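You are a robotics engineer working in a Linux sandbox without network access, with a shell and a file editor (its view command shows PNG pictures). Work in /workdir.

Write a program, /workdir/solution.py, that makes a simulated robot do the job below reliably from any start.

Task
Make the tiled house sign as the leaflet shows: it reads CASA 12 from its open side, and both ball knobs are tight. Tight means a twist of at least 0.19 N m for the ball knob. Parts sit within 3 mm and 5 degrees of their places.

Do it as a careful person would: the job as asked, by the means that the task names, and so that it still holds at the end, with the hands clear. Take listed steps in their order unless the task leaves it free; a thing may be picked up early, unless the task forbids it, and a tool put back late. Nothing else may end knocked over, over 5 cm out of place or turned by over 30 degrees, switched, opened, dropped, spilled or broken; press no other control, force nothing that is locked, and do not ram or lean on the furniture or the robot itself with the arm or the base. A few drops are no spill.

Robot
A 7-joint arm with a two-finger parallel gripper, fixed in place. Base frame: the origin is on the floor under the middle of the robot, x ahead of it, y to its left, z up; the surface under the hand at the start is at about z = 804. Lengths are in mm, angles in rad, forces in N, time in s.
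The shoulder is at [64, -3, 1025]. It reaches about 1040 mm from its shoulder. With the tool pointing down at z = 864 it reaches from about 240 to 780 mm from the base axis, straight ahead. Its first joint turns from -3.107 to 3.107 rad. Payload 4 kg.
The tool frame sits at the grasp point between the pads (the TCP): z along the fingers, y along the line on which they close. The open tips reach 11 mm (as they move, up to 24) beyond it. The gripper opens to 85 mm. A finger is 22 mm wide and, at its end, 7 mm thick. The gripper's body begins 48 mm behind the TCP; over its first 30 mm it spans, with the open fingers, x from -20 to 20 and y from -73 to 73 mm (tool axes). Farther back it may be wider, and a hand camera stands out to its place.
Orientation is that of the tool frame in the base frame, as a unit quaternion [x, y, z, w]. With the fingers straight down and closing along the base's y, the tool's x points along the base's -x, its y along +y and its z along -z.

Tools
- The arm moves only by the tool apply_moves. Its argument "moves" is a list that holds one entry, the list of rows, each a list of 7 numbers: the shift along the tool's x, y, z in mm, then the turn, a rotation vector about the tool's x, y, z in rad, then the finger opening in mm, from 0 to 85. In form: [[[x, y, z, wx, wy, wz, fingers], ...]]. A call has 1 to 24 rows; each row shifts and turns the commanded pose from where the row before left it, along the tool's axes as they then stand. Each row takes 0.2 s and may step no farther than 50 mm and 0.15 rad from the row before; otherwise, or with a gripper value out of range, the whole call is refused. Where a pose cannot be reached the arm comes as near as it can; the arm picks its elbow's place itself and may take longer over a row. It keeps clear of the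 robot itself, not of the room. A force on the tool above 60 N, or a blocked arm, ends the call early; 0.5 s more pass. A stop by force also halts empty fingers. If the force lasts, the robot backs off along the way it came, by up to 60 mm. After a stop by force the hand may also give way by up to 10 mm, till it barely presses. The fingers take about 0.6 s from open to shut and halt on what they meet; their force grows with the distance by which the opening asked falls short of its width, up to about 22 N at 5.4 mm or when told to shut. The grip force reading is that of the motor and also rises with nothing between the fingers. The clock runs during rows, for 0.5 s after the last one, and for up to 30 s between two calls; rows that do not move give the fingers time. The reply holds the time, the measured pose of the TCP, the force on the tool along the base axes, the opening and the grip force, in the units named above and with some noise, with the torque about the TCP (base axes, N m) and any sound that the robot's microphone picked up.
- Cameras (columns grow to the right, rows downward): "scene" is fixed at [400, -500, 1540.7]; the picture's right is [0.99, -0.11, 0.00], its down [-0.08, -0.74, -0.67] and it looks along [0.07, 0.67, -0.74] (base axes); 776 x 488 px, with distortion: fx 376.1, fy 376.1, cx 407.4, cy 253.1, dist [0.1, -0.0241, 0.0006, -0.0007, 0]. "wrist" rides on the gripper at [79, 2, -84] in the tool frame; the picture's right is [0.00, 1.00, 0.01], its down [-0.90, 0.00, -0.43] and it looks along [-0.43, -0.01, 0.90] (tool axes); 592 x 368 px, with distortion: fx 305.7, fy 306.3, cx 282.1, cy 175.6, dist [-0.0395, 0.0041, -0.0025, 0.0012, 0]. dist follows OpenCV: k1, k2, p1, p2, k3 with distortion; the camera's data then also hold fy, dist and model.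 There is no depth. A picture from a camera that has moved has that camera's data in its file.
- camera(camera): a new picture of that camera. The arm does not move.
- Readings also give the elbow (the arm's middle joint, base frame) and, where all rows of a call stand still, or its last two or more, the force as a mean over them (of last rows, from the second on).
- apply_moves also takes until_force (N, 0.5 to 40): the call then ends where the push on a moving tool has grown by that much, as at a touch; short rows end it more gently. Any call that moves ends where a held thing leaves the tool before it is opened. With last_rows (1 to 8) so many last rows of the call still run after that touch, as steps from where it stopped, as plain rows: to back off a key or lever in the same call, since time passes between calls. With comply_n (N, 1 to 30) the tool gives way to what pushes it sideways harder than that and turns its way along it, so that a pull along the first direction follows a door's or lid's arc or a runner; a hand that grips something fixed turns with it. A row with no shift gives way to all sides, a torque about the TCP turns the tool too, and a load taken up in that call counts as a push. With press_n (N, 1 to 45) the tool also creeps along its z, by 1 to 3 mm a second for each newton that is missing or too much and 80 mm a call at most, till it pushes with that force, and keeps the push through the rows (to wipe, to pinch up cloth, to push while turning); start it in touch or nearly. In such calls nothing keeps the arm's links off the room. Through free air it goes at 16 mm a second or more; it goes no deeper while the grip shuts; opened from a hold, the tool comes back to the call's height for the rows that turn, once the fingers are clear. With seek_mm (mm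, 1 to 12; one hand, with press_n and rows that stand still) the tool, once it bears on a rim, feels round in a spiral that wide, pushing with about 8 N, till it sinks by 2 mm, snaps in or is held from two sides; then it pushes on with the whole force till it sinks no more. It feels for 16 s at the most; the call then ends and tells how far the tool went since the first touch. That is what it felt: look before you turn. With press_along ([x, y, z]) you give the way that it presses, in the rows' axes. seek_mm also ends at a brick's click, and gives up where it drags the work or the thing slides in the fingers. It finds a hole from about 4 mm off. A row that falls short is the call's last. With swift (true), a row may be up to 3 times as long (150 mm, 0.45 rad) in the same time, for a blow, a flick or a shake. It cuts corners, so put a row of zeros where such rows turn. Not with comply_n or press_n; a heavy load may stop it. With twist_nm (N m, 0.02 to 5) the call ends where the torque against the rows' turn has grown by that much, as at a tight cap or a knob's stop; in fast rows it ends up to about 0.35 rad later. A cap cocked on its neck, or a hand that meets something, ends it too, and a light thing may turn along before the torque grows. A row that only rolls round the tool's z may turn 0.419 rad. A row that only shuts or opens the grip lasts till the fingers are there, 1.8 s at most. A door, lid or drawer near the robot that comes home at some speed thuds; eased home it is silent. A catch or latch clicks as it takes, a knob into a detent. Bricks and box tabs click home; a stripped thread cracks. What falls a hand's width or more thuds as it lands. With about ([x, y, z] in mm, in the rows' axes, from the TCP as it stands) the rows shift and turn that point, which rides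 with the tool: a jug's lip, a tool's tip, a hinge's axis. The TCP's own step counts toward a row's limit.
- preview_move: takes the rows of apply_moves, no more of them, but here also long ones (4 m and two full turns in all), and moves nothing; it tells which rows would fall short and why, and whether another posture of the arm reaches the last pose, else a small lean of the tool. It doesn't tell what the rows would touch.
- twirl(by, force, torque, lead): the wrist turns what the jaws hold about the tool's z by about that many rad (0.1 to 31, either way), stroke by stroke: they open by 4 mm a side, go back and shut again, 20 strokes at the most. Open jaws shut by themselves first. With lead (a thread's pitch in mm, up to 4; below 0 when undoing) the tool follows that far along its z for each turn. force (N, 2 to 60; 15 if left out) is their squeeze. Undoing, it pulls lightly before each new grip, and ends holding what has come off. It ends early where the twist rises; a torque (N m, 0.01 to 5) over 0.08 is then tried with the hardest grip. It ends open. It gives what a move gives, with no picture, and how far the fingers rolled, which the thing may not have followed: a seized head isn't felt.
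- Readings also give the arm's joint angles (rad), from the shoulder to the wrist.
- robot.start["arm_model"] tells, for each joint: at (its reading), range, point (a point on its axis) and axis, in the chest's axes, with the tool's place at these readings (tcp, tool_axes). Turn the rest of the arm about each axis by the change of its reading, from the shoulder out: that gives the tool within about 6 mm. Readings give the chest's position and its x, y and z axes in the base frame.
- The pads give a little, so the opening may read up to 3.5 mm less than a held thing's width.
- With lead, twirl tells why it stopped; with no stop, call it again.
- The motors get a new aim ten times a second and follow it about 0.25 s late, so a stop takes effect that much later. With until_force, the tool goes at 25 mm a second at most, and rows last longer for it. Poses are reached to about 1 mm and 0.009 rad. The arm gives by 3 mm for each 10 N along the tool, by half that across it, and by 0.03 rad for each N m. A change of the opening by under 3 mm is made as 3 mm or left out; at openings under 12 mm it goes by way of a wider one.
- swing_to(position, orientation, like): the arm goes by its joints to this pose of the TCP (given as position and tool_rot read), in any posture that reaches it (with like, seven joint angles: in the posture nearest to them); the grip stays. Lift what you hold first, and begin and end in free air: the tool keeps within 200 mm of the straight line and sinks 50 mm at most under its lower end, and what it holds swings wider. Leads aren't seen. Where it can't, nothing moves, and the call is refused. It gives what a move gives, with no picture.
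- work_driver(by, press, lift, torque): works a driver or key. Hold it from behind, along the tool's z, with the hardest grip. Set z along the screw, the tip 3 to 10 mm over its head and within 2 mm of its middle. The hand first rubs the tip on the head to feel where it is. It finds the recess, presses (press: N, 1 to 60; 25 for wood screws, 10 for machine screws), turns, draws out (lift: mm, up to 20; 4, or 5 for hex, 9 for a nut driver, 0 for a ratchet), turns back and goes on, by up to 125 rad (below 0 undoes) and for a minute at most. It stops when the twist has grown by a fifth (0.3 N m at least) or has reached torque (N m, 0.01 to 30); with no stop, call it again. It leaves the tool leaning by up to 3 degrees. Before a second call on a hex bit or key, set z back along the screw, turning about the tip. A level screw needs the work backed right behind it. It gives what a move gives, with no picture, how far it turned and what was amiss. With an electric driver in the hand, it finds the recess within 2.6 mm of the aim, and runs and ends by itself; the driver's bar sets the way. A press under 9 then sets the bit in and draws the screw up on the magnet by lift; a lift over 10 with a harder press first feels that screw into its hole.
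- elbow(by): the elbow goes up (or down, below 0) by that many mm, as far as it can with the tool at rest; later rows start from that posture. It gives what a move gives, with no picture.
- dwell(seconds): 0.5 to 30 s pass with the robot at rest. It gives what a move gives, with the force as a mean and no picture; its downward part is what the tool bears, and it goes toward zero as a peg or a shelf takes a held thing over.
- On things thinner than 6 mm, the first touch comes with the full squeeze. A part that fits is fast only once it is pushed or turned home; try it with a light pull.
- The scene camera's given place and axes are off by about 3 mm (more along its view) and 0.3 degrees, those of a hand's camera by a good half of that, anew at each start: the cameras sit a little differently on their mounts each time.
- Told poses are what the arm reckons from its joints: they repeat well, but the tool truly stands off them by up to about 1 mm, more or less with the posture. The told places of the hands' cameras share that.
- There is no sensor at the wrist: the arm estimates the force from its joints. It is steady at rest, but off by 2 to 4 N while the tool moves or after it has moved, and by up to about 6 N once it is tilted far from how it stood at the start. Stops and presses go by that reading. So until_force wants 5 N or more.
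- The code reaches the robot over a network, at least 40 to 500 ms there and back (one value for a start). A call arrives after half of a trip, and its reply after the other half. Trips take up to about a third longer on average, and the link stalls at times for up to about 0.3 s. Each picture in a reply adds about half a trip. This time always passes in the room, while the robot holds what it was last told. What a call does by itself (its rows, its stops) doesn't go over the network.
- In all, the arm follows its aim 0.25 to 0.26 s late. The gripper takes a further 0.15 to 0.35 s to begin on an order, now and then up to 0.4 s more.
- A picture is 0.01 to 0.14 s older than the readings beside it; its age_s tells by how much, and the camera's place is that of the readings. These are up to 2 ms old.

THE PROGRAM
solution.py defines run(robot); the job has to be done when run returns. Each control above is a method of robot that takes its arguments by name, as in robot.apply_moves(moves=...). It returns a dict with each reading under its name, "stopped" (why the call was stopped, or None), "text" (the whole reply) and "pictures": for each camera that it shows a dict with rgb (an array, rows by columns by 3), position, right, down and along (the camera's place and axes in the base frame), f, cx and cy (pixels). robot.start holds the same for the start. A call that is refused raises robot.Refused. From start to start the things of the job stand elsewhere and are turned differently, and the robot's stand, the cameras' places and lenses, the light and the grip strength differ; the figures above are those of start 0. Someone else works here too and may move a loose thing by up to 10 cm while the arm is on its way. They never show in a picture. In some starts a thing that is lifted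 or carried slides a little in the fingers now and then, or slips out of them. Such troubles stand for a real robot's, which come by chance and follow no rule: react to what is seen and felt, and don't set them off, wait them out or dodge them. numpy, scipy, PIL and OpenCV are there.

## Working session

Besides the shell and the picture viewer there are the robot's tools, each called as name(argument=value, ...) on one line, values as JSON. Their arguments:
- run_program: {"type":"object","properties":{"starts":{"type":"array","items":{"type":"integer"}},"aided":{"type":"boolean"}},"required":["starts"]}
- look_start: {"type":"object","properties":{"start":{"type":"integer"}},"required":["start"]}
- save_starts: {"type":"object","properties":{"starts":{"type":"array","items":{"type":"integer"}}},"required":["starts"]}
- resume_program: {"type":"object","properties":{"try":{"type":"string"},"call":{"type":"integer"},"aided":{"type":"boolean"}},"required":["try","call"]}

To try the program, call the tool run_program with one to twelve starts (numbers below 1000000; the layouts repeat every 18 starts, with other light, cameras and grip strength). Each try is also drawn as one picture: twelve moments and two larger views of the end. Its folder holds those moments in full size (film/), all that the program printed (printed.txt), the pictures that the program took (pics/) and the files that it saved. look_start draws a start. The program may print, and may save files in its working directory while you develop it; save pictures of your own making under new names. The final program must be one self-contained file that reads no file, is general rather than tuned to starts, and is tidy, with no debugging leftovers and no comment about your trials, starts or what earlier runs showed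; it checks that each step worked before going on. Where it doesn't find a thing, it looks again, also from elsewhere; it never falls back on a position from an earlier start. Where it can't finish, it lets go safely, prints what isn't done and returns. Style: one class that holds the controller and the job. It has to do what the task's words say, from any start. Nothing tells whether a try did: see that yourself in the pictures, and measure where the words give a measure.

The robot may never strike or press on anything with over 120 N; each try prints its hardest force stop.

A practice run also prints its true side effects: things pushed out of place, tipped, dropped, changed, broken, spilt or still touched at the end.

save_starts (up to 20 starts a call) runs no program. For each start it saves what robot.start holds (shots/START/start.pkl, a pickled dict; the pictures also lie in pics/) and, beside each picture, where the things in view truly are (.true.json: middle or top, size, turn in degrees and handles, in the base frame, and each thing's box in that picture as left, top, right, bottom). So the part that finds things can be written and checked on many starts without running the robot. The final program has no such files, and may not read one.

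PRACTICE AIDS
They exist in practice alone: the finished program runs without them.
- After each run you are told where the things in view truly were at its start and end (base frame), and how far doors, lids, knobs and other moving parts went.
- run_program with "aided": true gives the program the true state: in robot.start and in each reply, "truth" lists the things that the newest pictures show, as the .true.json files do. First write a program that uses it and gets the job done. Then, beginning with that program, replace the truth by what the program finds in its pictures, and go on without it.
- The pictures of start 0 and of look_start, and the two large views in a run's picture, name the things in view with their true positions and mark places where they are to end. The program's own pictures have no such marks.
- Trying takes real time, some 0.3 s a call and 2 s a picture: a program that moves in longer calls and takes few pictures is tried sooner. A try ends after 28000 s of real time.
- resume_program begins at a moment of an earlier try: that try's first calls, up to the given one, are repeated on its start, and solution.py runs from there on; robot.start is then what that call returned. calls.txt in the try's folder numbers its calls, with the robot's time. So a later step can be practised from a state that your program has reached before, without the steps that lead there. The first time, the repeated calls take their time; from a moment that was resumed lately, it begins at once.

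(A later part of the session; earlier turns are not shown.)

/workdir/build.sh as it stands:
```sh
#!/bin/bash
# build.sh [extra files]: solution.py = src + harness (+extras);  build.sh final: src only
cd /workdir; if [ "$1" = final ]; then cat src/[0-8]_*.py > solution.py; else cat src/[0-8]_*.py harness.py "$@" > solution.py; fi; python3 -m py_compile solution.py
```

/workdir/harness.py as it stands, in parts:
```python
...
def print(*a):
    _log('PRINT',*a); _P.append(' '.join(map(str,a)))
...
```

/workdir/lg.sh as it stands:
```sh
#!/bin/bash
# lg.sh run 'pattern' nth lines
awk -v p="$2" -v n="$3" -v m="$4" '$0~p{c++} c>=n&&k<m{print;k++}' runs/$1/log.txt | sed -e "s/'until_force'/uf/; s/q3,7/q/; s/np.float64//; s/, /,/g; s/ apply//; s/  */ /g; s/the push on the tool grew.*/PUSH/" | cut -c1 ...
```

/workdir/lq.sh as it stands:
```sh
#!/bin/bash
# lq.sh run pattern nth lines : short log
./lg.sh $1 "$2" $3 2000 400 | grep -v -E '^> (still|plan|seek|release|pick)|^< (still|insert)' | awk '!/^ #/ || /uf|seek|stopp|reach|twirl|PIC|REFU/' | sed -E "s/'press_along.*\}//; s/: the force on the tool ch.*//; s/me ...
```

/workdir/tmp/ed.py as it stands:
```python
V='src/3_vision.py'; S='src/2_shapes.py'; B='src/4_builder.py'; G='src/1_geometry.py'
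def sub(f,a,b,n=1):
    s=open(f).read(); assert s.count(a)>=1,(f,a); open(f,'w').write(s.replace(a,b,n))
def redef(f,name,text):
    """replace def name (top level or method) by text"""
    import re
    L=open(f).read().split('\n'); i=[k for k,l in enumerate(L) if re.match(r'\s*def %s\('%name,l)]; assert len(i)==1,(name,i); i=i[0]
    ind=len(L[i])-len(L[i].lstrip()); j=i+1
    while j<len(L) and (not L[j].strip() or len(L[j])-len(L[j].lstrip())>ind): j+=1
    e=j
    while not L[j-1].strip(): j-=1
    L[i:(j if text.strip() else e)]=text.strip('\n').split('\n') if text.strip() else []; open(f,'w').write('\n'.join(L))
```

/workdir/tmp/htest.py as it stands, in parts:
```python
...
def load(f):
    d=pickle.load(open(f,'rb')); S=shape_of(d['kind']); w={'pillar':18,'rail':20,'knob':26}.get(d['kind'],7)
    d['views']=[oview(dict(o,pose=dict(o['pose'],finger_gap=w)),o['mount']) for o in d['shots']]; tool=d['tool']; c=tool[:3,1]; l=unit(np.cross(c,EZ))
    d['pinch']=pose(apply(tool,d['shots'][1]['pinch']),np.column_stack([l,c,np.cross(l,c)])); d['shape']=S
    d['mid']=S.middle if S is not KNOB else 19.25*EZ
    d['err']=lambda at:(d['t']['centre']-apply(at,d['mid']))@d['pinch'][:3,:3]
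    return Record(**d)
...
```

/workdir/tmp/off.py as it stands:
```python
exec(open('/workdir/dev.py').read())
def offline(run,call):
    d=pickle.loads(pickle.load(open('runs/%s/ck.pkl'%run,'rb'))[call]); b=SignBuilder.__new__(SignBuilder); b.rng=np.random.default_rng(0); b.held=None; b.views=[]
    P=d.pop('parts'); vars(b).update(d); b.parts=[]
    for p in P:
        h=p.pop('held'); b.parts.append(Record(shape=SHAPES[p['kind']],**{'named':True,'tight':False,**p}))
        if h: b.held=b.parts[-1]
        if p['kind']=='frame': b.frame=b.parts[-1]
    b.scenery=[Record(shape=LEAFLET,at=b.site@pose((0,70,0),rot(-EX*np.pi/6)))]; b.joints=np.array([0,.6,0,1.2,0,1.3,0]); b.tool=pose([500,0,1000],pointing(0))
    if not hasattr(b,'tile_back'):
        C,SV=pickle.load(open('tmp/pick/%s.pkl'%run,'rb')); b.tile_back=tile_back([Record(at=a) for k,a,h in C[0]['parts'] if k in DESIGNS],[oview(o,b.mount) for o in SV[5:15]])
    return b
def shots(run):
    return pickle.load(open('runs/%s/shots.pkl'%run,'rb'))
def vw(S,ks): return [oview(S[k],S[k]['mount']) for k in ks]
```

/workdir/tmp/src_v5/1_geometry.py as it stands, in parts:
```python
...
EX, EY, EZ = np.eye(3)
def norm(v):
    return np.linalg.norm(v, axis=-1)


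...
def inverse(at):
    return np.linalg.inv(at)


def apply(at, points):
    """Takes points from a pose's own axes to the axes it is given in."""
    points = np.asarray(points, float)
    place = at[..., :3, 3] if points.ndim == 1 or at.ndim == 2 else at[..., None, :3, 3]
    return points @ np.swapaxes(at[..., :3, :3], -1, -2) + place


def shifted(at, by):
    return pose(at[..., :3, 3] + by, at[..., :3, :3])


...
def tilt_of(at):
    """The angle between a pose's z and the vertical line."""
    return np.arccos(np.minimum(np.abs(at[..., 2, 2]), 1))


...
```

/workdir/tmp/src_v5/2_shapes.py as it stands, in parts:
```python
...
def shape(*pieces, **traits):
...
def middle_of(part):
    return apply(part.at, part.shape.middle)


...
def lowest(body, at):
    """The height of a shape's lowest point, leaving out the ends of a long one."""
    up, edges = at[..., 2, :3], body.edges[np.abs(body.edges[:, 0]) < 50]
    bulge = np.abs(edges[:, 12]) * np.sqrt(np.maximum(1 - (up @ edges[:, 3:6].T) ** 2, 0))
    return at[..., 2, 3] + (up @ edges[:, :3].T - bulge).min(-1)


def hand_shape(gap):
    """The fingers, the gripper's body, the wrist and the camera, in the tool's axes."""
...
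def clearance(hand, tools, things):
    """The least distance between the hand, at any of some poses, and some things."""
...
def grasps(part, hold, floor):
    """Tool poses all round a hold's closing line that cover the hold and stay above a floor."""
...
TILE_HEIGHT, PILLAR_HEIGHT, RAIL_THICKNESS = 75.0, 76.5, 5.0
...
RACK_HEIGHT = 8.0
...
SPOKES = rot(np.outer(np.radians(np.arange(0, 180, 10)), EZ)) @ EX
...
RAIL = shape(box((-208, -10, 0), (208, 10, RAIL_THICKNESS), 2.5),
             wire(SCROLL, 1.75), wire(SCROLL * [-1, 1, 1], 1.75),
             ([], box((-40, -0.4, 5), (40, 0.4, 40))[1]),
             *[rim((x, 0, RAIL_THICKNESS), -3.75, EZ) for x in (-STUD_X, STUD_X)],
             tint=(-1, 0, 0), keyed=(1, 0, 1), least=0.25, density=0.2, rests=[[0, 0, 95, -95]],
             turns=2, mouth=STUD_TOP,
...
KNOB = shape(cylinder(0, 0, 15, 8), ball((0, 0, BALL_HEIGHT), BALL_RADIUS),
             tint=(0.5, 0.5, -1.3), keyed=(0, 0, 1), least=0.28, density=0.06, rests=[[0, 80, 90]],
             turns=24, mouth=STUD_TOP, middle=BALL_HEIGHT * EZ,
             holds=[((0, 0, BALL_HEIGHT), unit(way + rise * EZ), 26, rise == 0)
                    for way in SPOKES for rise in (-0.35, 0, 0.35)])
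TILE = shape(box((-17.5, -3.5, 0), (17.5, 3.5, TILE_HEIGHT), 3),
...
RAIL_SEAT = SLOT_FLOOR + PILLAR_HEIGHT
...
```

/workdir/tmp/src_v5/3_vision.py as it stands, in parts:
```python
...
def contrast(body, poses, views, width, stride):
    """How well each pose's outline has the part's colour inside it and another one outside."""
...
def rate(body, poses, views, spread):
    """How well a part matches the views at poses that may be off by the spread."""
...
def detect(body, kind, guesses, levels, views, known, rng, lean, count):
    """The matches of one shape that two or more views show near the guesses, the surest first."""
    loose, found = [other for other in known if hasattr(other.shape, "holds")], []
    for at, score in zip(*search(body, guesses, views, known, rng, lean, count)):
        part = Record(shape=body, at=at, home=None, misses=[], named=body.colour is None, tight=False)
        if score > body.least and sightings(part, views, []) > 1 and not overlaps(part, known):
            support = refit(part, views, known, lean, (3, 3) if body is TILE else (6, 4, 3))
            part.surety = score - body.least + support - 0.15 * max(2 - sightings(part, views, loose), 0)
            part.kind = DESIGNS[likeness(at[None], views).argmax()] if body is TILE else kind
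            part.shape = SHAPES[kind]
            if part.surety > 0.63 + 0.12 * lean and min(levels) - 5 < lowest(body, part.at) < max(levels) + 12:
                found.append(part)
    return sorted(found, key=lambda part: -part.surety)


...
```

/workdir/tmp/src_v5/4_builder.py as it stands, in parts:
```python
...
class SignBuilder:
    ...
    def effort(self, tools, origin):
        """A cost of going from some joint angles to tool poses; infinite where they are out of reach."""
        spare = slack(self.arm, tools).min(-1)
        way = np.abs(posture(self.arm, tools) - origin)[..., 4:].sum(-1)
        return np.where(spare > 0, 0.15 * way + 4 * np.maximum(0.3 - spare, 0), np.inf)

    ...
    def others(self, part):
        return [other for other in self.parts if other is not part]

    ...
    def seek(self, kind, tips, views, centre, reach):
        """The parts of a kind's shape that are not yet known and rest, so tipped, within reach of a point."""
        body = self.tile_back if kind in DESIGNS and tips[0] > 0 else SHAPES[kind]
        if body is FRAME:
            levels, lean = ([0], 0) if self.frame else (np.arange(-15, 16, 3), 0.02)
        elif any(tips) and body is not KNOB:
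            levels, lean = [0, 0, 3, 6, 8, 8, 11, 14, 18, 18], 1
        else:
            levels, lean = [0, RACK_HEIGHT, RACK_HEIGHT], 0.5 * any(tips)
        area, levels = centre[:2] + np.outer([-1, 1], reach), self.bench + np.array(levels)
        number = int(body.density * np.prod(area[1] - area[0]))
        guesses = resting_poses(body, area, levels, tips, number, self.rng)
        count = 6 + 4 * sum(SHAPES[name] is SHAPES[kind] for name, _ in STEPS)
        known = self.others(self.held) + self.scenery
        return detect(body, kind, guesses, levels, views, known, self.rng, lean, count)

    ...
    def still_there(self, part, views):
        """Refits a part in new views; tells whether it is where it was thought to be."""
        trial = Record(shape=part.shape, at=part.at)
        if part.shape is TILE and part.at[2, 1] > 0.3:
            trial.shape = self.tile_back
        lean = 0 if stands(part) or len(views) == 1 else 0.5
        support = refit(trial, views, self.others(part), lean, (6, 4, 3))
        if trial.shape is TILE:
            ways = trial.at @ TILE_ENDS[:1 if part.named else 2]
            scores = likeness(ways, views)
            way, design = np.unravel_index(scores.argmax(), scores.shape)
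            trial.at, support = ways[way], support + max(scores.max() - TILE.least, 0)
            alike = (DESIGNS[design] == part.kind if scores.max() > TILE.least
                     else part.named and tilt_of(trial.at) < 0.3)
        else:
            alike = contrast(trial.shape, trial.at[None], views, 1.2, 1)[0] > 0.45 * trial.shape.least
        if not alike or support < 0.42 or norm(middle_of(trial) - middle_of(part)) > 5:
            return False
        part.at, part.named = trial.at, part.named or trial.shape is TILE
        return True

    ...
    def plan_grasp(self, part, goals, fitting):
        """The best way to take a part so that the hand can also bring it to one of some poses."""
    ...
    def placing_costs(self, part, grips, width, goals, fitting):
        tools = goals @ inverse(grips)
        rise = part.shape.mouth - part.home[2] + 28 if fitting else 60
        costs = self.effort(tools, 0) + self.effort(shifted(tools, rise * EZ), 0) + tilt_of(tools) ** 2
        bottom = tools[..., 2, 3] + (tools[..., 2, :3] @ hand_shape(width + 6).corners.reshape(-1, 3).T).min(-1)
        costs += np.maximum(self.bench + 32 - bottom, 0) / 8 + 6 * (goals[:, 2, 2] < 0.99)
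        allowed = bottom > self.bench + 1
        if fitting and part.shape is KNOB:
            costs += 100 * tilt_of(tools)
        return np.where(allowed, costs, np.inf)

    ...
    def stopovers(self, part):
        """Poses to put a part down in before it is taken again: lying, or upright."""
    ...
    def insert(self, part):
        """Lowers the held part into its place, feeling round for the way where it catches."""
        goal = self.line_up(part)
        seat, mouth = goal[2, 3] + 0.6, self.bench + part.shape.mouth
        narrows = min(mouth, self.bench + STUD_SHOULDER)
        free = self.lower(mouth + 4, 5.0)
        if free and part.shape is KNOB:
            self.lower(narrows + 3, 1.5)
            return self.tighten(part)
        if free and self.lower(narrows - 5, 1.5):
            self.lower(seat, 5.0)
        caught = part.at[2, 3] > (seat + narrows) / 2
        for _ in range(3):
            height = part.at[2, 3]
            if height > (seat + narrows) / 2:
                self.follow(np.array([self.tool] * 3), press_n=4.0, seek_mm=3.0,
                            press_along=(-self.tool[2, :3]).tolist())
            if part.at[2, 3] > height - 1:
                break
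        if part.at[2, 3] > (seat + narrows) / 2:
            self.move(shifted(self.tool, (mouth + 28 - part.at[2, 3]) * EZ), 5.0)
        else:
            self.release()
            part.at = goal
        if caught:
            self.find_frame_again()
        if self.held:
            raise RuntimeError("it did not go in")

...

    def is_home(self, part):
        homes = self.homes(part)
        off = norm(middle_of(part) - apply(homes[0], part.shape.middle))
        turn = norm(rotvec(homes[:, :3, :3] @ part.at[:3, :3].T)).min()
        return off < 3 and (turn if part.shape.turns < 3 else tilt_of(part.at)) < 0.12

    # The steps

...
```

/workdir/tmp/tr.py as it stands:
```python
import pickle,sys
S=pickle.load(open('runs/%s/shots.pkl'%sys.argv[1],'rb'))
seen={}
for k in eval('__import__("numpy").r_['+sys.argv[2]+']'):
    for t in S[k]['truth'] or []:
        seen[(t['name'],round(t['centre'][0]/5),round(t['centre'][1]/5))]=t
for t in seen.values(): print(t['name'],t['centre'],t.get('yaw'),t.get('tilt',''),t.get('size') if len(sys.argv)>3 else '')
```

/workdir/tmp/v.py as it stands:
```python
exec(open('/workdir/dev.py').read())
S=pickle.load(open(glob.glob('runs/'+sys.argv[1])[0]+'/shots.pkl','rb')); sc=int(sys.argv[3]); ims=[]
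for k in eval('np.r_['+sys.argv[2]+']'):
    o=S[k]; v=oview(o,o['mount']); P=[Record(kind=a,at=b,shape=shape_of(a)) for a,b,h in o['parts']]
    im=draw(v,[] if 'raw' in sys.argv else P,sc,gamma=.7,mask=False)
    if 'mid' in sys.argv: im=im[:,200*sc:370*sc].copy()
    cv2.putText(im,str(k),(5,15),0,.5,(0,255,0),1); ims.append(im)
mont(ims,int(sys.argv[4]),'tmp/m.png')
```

```bash
cd /workdir && for k in 82 87 88 95 105 106 107 112; do echo p$k $(python3 tmp/tr.py 025_start6 $k | grep -E "knob|top rail"); done; ./lg.sh 025_start6 '> set_down' 1 12; ./lq.sh 025_start6 '> set_down' 3 30 150 | grep -v "^ fit"; python3 tmp/v.py 025_start6 88,89,106,107 2 2
```

```text
p82 top rail [702.0, 58.0, 913.0] -87.0 1 ball knob [524.0, 269.0, 818.0] 143.0 77 ball knob [738.0, -180.0, 819.0] 152.0 90
p87 top rail [702.0, 58.0, 913.0] -87.0 1 ball knob [693.0, 206.0, 986.0] -15.0 2 ball knob [738.0, -180.0, 819.0] 152.0 90
p88 top rail [702.0, 58.0, 913.0] -87.0 1 ball knob [694.0, 205.0, 918.0] -15.0 1 ball knob [738.0, -180.0, 819.0] 152.0 90
p95 top rail [702.0, 58.0, 913.0] -87.0 1 ball knob [694.0, 205.0, 918.0] -15.0 1 ball knob [738.0, -180.0, 819.0] 152.0 90
p105 top rail [702.0, 58.0, 913.0] -87.0 1 ball knob [694.0, 205.0, 918.0] -15.0 1 ball knob [694.0, 186.0, 986.0] 107.0 4
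p106 top rail [701.0, 59.0, 910.0] -87.0 0 ball knob [687.0, 221.0, 913.0] -12.0 0 ball knob [735.0, 188.0, 818.0] 15.0 77
p107 top rail [701.0, 59.0, 910.0] -87.0 0 ball knob [687.0, 221.0, 913.0] -12.0 0 ball knob [735.0, 188.0, 818.0] 15.0 77
p112 top rail [701.0, 59.0, 910.0] -87.0 0 ball knob [687.0, 221.0, 913.0] -12.0 0 ball knob [735.0, 188.0, 818.0] 15.0 77
> set_down call 457
 #458 696.1 1 [685.3,192.4,1016.9] F [1.5,0.0,0.0] Mz 0.06 gap 27.3 q 0.218 -0.744
 #459 696.9 1 [685.3,192.2,1016.9] F [1.6,0.1,0.0] Mz 0.06 gap 27.3 q 0.216 -0.742
 #460 698.1 3 [685.6,192.7,953.3] F [0.5,0.1,0.0] Mz 0.1 gap 27.3 q 0.175 -0.539
 #461 698.9 swing [685.7,192.7,953.3] F [0.6,0.8,-0.6] Mz 0.02 gap 27.3 q 0.175 -0.548
 #462 700.5 5 {uf: 6.0} [686.1,192.8,933.8] F [0.8,1.4,0.7] Mz 0.15 gap 27.3 q 0.162 -0.489
 #463 702.0 4 {uf: 6.0} [686.0,192.7,933.6] F [0.5,1.1,1.1] Mz 0.17 gap 27.3 q 0.159 -0.478 stopped in row 4: the force on the tool changed by as much
 #464 703.7 4 {uf: 6.0} [685.8,192.9,933.7] F [0.5,1.1,0.4] Mz 0.08 gap 27.3 q 0.159 -0.473 stopped in row 4: the force on the tool changed by as much
> release call 464
 #465 705.1 2 [685.6,192.7,933.3] F [0.5,1.1,-0.6] Mz 0.08 gap 38.5 q 0.159 -0.473 mean force: [0.57,1.17,-0.4]
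 #466 706.3 3 [685.9,192.7,963.1] F [1.2,0.5,-0.2] Mz 0.07 gap 38.5 q 0.169 -0.565
> work_on knob (-196.0,0,87.5) call 466
> set_down call 553
 #558 861.3 6 {uf: 6.0} [685.8,201.7,930.6] F [0.8,1.4,6.4] gap 27.3 q 0.358 0.766
 #559 862.7 4 {uf: 6.0} [687.0,201.7,930.4] F [1.0,0.8,10.5] gap 27.3 q 0.36 0.761
> work_on knob (-196.0,0,87.5) call 561
> find knob call 561
p106 p107  fit knob 0.20 [ 1.08 -2.48 0.61] [-0. 0. -0.]
p108 p109 < seek 3.8s [('knob',(0.92),[731.0,207.0,813.0],76),('knob',(0.88),[731.0,206.0,820.0],74),('knob',(0.79),[731.0,206.0,819.0],71)]
p110 p111 p112 p113 < seek 6.3s []
< find 11.2s False [694.54 186.3 893.78] tilt 0.0 in frame [-127.4 0. 87.5]
! work_on RuntimeError('it is no longer where it was') 
PRINT knob: it is no longer where it was
> work_on knob (-196.0,0,87.5) call 587
> find knob call 587
p114 p115  fit knob 0.83 [-0.43 0.11 -0.04] [ -9.3 -2.9 -36.3]
< find 0.4s True [730.99 206.9 812.85] tilt 75.8 in frame [-146.25 37.38 6.56]
> stand_up knob call 593
! plan_grasp RuntimeError('the hand cannot get at it') 
! pick RuntimeError('the hand cannot get at it') 
! stand_up RuntimeError('the hand cannot get at it') 
! work_on RuntimeError('the hand cannot get at it') 
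PRINT knob: the hand cannot get at it
> work_on knob (-196.0,0,87.5) call 593
> find knob call 593
p116 p117  fit knob 0.75 [-0.05 -0.08 -0.74] [-1.3 -0.1 5. ]
< find 0.4s True [730.82 206.78 812.07] tilt 75.7 in frame [-146.14 37.21 5.79]
> stand_up knob call 599
! plan_grasp RuntimeError('the hand cannot get at it') 
! pick RuntimeError('the hand cannot get at it') 
! stand_up RuntimeError('the hand cannot get at it') 
! work_on RuntimeError('the hand cannot get at it') 
```

View /workdir/tmp/m.png

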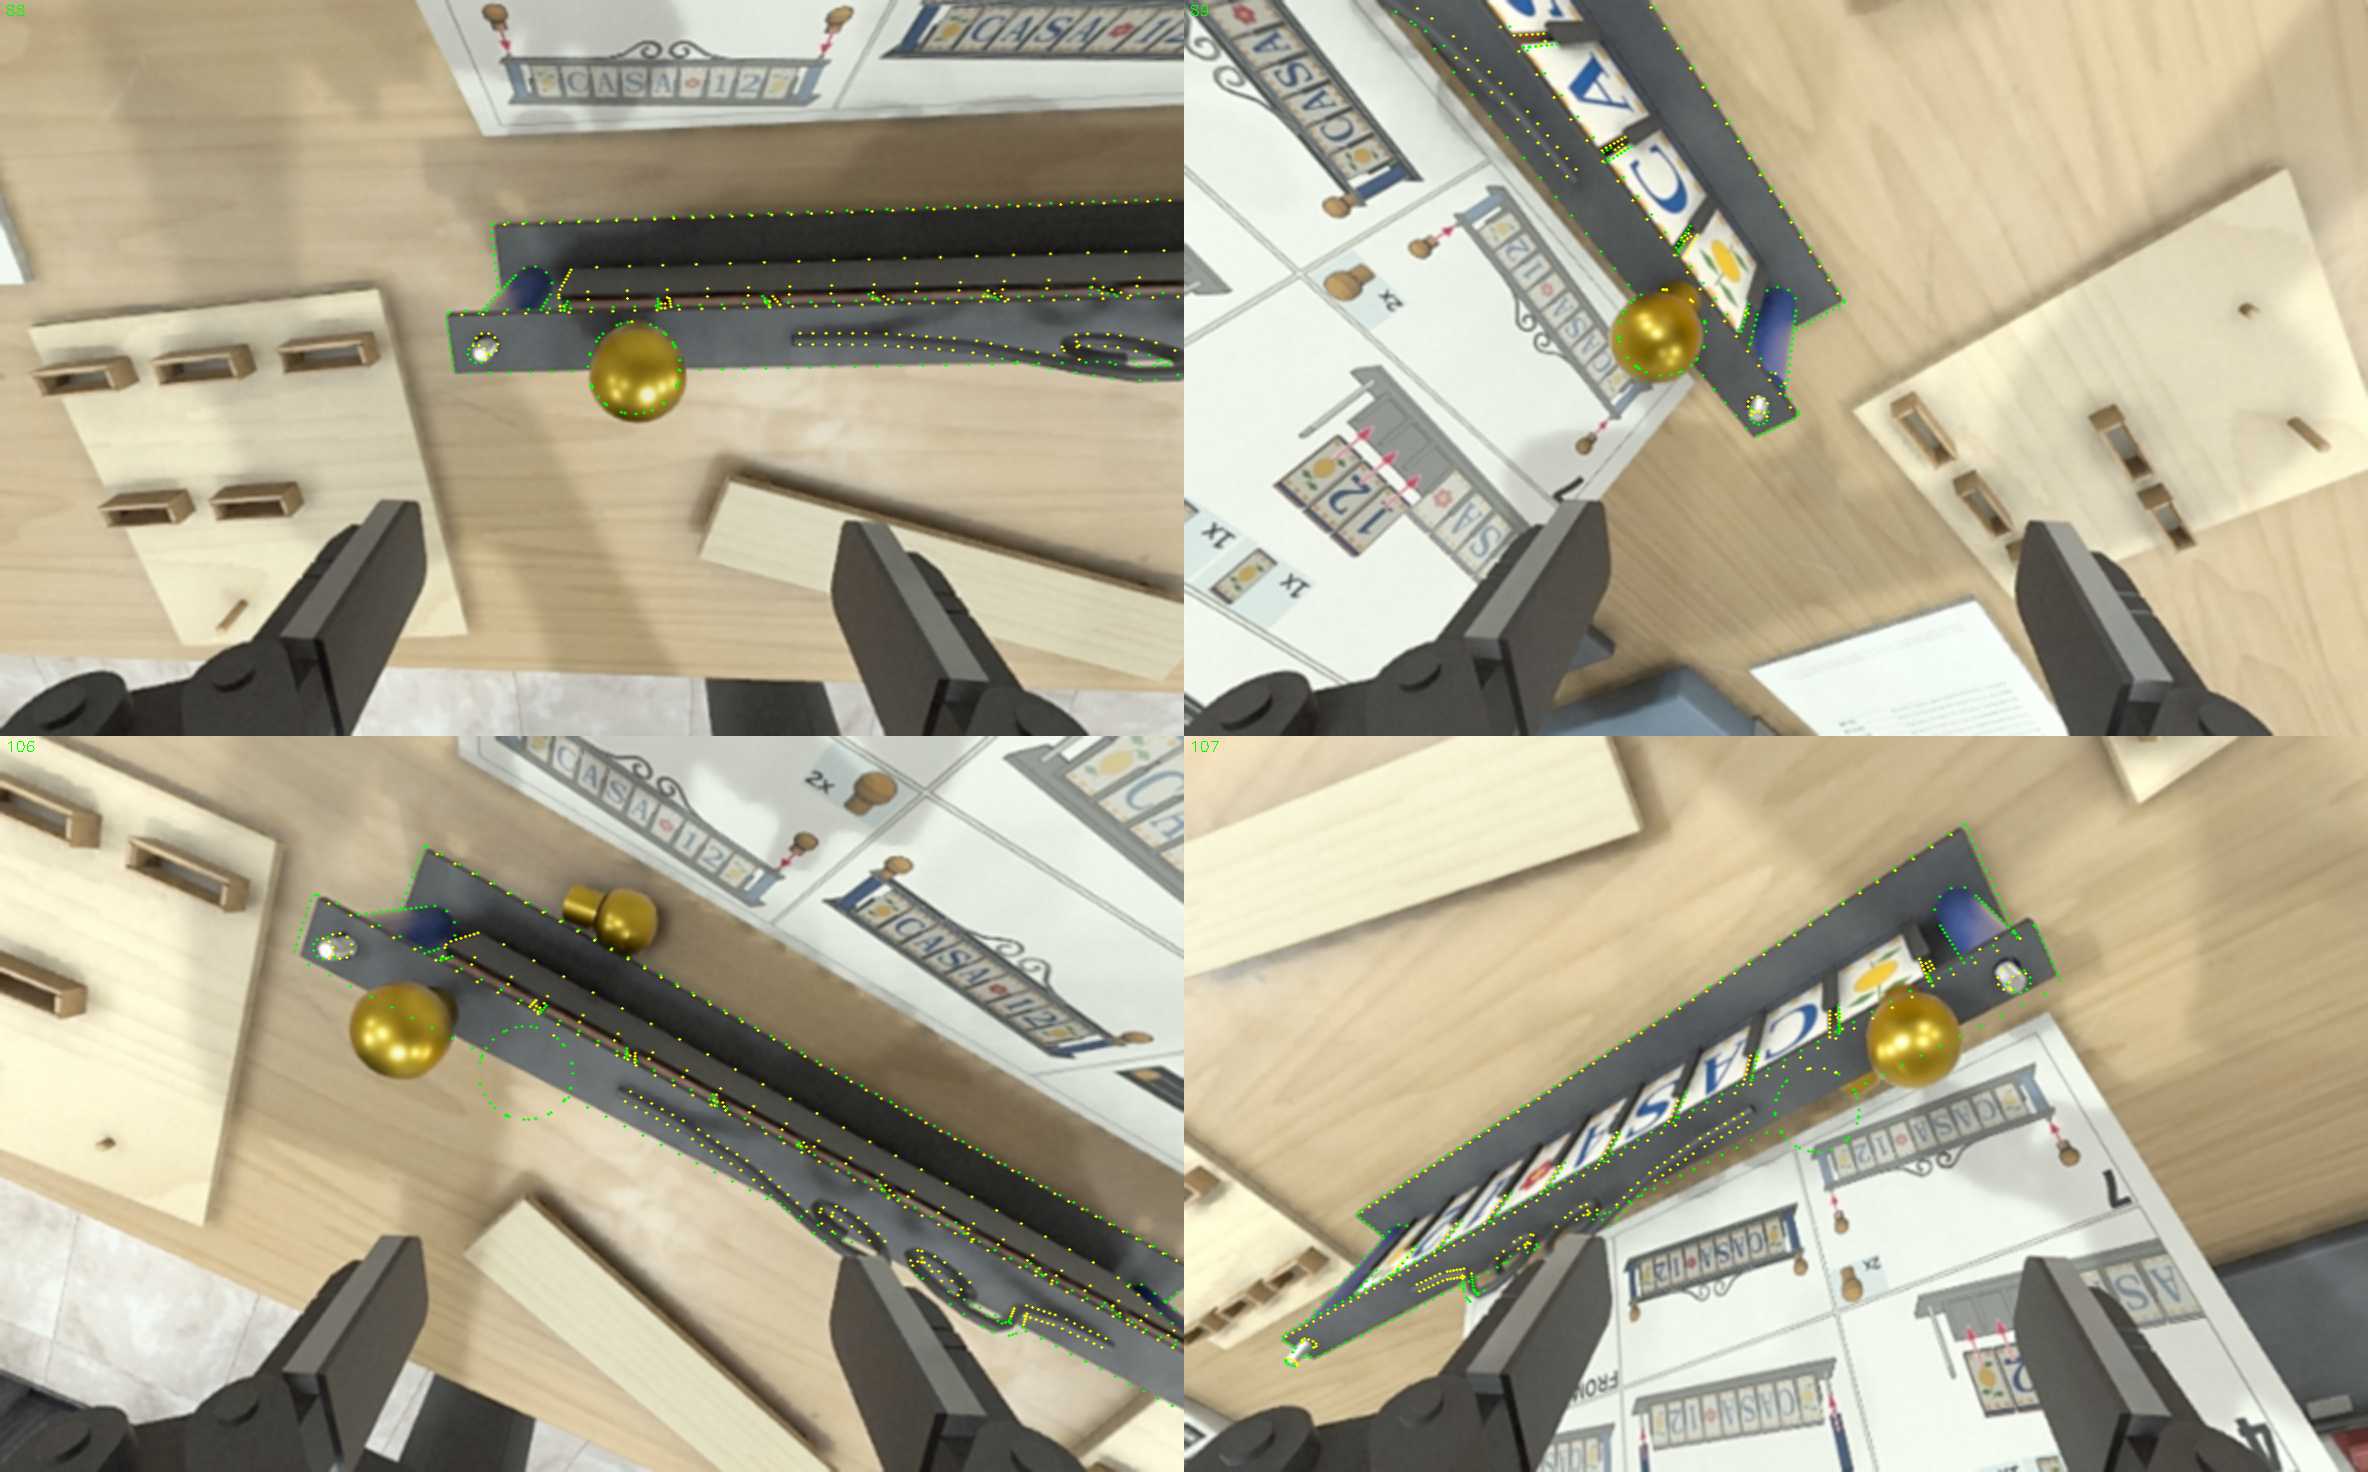

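```bash
cd /workdir && ./lg.sh 025_start6 '> insert rail' 1 40 170 | awk '/work_on/{exit}1' | grep -v PIC; cat > tmp/t6.py <<'E'
exec(open('/workdir/tmp/off.py').read())
for run in sorted(glob.glob('runs/02[245]_*')):
    run=run[5:]; ck=pickle.load(open('runs/%s/ck.pkl'%run,'rb')); d=pickle.loads(ck[max(ck)]); F=d['parts'][0]['at']; L=open('runs/%s/log.txt'%run).read()
    for p in d['parts']:
        if p['kind']=='rail' and 'grip' in p and '> insert rail' in L:
            seg=L.split('> insert rail')[-1].split('> work_on')[0]; l=seg.split('> release')[1].split('\n')[1]; z=float(l.split('[')[1].split(']')[0].split(',')[2])
            print(run,*apply(inverse(F)@p['at'],[(-196,0,0),(196,0,0)]),'roll %.1f'%np.degrees(p['at'][2,1]),'hand says %.1f'%(z-norm(p['grip'][:3,3])-d['bench']),seg.count('seek_mm'),seg.count('stopped in'))
E
python3 tmp/t6.py
```

```text
> insert rail call 407
 #408 626.9 4 [584.9,73.6,988.7] F [1.3,0.8,-2.3] Mz -0.08 gap 20.0 q 0.808 -1.23
 #409 629.6 swing [585.9,71.7,988.6] F [-0.2,0.5,-2.9] Mz -0.1 gap 20.0 q 0.03 -1.538
 #410 630.6 2 [630.7,55.7,959.3] F [1.1,1.6,-2.4] Mz -0.06 gap 20.0 q 0.072 -1.585
 #413 633.1 2 [700.7,58.5,958.0] F [2.1,0.8,-2.5] Mz 0.01 gap 20.0 q 0.086 -1.588
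 fit rail 0.50 [-0. 0.06 0. ] [ 9.8 -0. 2.4]
 hand rail 0.50 [-0. 0.06 0. ] [ 9.8 -0. 2.4] foot [-0. 0.09 0. ]
 fit frame 0.80 [-0.38 0.33 -0.03] [-0. 0. -0.3]
 #416 635.6 swing [700.5,58.6,955.8] F [1.5,1.5,-2.0] Mz 0.03 gap 20.0 q 0.084 -1.587
 #417 637.2 5 {uf: 6.0} [700.3,58.1,935.8] F [0.8,-0.1,-2.1] Mz -0.15 gap 20.0 q 0.084 -1.585
 #418 640.8 15 {uf: 6.0} [701.1,58.4,915.4] F [0.9,0.5,2.5] Mz 0.02 gap 20.0 q 0.082 -1.576
 #419 641.6 1 {uf: 6.0} [701.1,58.4,915.4] F [1.3,0.0,6.0] Mz -0.04 gap 20.0 q 0.082 -1.576
> release call 419
 #420 643.8 2 [701.2,58.4,915.5] F [2.1,0.8,1.4] Mz -0.21 gap 32.5 q 0.082 -1.576 mean force: [2.04,0.68,0.74]
 #421 645.0 3 [700.7,58.4,941.9] F [0.6,-0.4,0.6] Mz -0.23 gap 32.5 q 0.089 -1.581
022_start1 [196.16   1.08  83.46] [-195.84    0.21   82.69] roll -0.3 hand says 83.2 0 3
022_start2 [-196.53    0.55   82.03] [195.47  -0.34  82.62] roll -0.5 hand says 84.1 0 1
022_start3 [195.63  -0.42  83.34] [-196.37    0.56   82.39] roll -0.4 hand says 83.4 0 3
022_start5 [-195.94   -0.29   82.08] [196.06  -0.81  81.77] roll 0.4 hand says 84.8 1 6
024_start13 [-196.9     0.32   83.49] [195.1    0.74  82.64] roll -0.4 hand says 83.3 1 2
024_start16 [195.52   0.22  82.82] [-196.48    0.69   82.56] roll 0.4 hand says 83.7 0 0
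024_start17 [196.07   0.47  82.51] [-195.93   -0.2    83.48] roll -0.3 hand says 81.6 1 3
025_start10 [-196.85    0.5    82.5 ] [195.15  -0.51  82.36] roll -0.2 hand says 83.2 0 0
025_start11 [195.    -0.41  82.88] [-197.      0.06   82.74] roll -0.4 hand says 81.8 0 0
025_start4 [-195.59    0.27   81.23] [196.41  -0.51  83.47] roll 0.3 hand says 82.8 1 2
025_start6 [197.     0.33  82.38] [-194.97    0.68   87.32] roll 0.8 hand says 84.9 0 0
025_start7 [-195.95   -0.71   82.06] [196.05  -0.33  83.06] roll 0.3 hand says 82.5 1 3
025_start8 [196.73   0.35  83.62] [-195.26    0.66   82.76] roll -0.3 hand says 82.6 1 3
```

```bash
cd /workdir && python3 - <<'E'
exec(open('tmp/ed.py').read())
redef(B,'is_home','''
    def is_home(self, part):
        homes, body = self.homes(part), part.shape
        ends = body.middle + np.outer([-1, 1], body.half * body.keyed * EX)
        off = norm(apply(homes, ends) - apply(part.at, ends)).max(1).min()
        return off < 2.9 and part.at[2, 2] > np.cos(0.12)
''')
sub(B,'''        caught = part.at[2, 3] > (seat + narrows) / 2
''','''        hung = seat + (narrows - seat) / 4
        caught = part.at[2, 3] > hung
''')
sub(B,"(seat + narrows) / 2","hung",5)
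sub(B,"norm(middle_of(trial) - middle_of(part)) > 5:","norm(middle_of(trial) - middle_of(part)) > 12 * min(support, 0.8):")
sub(B,'''            levels, lean = [0, RACK_HEIGHT, RACK_HEIGHT], 0.5 * any(tips)
''','''            levels, lean = [0, RACK_HEIGHT, RACK_HEIGHT], 0.5 * any(tips)
            levels += [RAIL_SEAT + RAIL_THICKNESS for part in self.parts if part.shape is RAIL and part.home]
''')
sub(V,"and min(levels) - 5 < lowest(body, part.at) < max(levels) + 12:","and np.abs(lowest(body, part.at) - 3 - levels).min() < 9:")
sub(S,'''for way in SPOKES for rise in (-0.35, 0, 0.35)])''','''for way in SPOKES for rise in (-0.35, 0, 0.35)] + [((0, 0, 19.25), EZ, 38.5, False)])''')
sub(B,"allowed = bottom > self.bench + 1\n","allowed = (bottom > self.bench + 1) & (np.abs(tools[..., 2, 1]) < 0.8)\n")
E
cat > tmp/t5.py <<'E'
exec(open('/workdir/tmp/off.py').read())
b=offline('025_start6',593); b.views=vw(shots('025_start6'),range(5,15)); k=[p for p in b.parts if p.kind=='knob' and p.home][0]; goals=b.stopovers(k)[:48]
t=time.time(); p=b.plan_grasp(k,goals,False); print(p.cost,p.hold,p.play,(inverse(b.frame.at)@p.tool)[:3],time.time()-t)
E
python3 tmp/t5.py 2>&1 | tail -4;  ./lq.sh 025_start6 'work_on rail' 1 8 150; python3 tmp/v.py 025_start6 73 2 1
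```

```text
                     ~~~~~~~~~~~~^^^^^^^^^^^^^^^
  File "src/4_builder.py", line 383, in plan_grasp
    raise RuntimeError("the hand cannot get at it")
RuntimeError: the hand cannot get at it
> work_on rail (0,0,82.5) call 374
> find rail call 374
p70 p71 p72  fit rail 0.79 [-0.18 0.11 2.07] [ 8.9 -5.2 -0.2]
< find 0.6s True [580.01 73.05 825.42] tilt 12.3 in frame [ -19.73 -119.79 19.14]
< plan_grasp 0.0s ((1.2),16,'tilt',12)
p73  fit rail 0.69 [ 1.13 -1.25 0.03] [-0.1 0. -4.9]
! pick RuntimeError('it is not under the hand') 
! work_on RuntimeError('it is not under the hand') 
```

```bash
cd /workdir && python3 - <<'E'
exec(open('tmp/ed.py').read())
sub(B,"alike = contrast(trial.shape, trial.at[None], views, 1.2, 1)[0] > 0.45 * trial.shape.least","alike = support > 0.62 or rate(trial.shape, trial.at[None], views, 0)[0] > trial.shape.least / 2")
E
cat > tmp/t5.py <<'E'
exec(open('/workdir/tmp/off.py').read())
b=offline('025_start6',593); b.views=vw(shots('025_start6'),range(5,15)); k=[p for p in b.parts if p.kind=='knob' and p.home][0]; goals=b.stopovers(k)[:48]
near=b.others(k); R=[]
for hi,hold in enumerate(KNOB.holds):
    T=grasps(k,hold,b.bench)
    on=b.placing_costs(k,inverse(T)[:,None]@k.at,hold[2],goals,False).min(1,initial=np.inf); c=b.effort(T,b.joints)+b.effort(shifted(T,35*EZ),b.joints)+3*tilt_of(T)**2
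    for t,cc,o in zip(T,c,on):
        way=shifted(t,np.outer([0,15,35,60],EZ)); h=hand_shape(hold[2]+8); R.append((clearance(h,way,near),clearance(h,way,b.scenery),hi,cc,o,*(inverse(b.site)@t)[:3,2],*(inverse(b.site)@t)[:3,0]))
R=np.array(R); print(R[np.argsort(-R[:,:2].min(1))[:6]]); R=R[R[:,3]<99]; print(R[np.argsort(-R[:,:2].min(1))[:3]])
E
python3 tmp/t5.py 2>&1 | tail -10
```

```text
[[ 0.76 17.73 54.     inf 10.46  0.28 -0.27 -0.92  0.06 -0.95  0.3 ]
 [-0.6  24.82 54.     inf 10.22  0.27 -0.19 -0.94  0.08 -0.97  0.22]
 [-4.54 24.42 54.     inf 10.12  0.26 -0.1  -0.96  0.11 -0.99  0.13]
 [-7.92 32.71 54.     inf 12.64 -0.04  0.93 -0.38 -0.28  0.35  0.89]
 [-9.58 23.99 54.     inf 10.14  0.25 -0.02 -0.97  0.13 -0.99  0.05]
 [-9.9  33.67 54.     inf 12.39 -0.01  0.89 -0.45 -0.28  0.43  0.86]]
[[-10.17  -9.64  54.     0.38  10.16   0.24   0.07  -0.97  -0.15   0.99   0.04]
 [-12.02   2.55  54.     0.41  10.13   0.22   0.16  -0.96  -0.17   0.98   0.12]
 [-12.02  24.72  54.     3.36  10.23   0.22   0.16  -0.96   0.17  -0.98  -0.12]]
```

```bash
cd /workdir && ./build.sh && python3 tmp/smoke.py 6 job && python3 tmp/smoke.py 13 job; for s in 4 7 8 10 11; do grep -c "PIC" runs/025_start$s/log.txt; grep "< twist" runs/025_start$s/log.txt | cut -c1-22 | tr '\n' ' '; tail -1 runs/025_start$s/log.txt; done; python3 tmp/mv.py '025_*'
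```

```text
knob: the part slipped out of the finger x1; The sign is finished. x1
The sign is finished. x1
109
< twist 0.0s 0.0666666 < twist 0.0s 0.0666666 < twist 0.0s 0.0 < twist 0.0s 0.0 < twist 0.0s 0.0666666 < twist 0.0s 0.2666666 < twist 0.0s 0.2666666 cpu 121.835539273
106
< twist 0.0s 0.0666666 < twist 0.0s 0.2333333 < twist 0.0s 0.1333333 < twist 0.0s 0.2666666 cpu 119.992283597
109
< twist 0.0s 0.3000000 < twist 0.0s 0.1333333 < twist 0.0s 0.2333333 cpu 121.44362456
116
< twist 0.0s 0.2333333 < twist 0.0s 0.2333333 cpu 143.462678681
103
< twist 0.0s 0.0666666 < twist 0.0s 0.2333333 < twist 0.0s 0.0 < twist 0.0s 0.0 < twist 0.0s 0.2333333 cpu 116.797710447
runs/025_start10
runs/025_start11
runs/025_start4
runs/025_start6
   ball knob [([524, 269, 818], -1), ([738, -180, 819], -1), ([548, -145, 819], 101), ([735, 188, 818], 106)]
runs/025_start7
runs/025_start8
```

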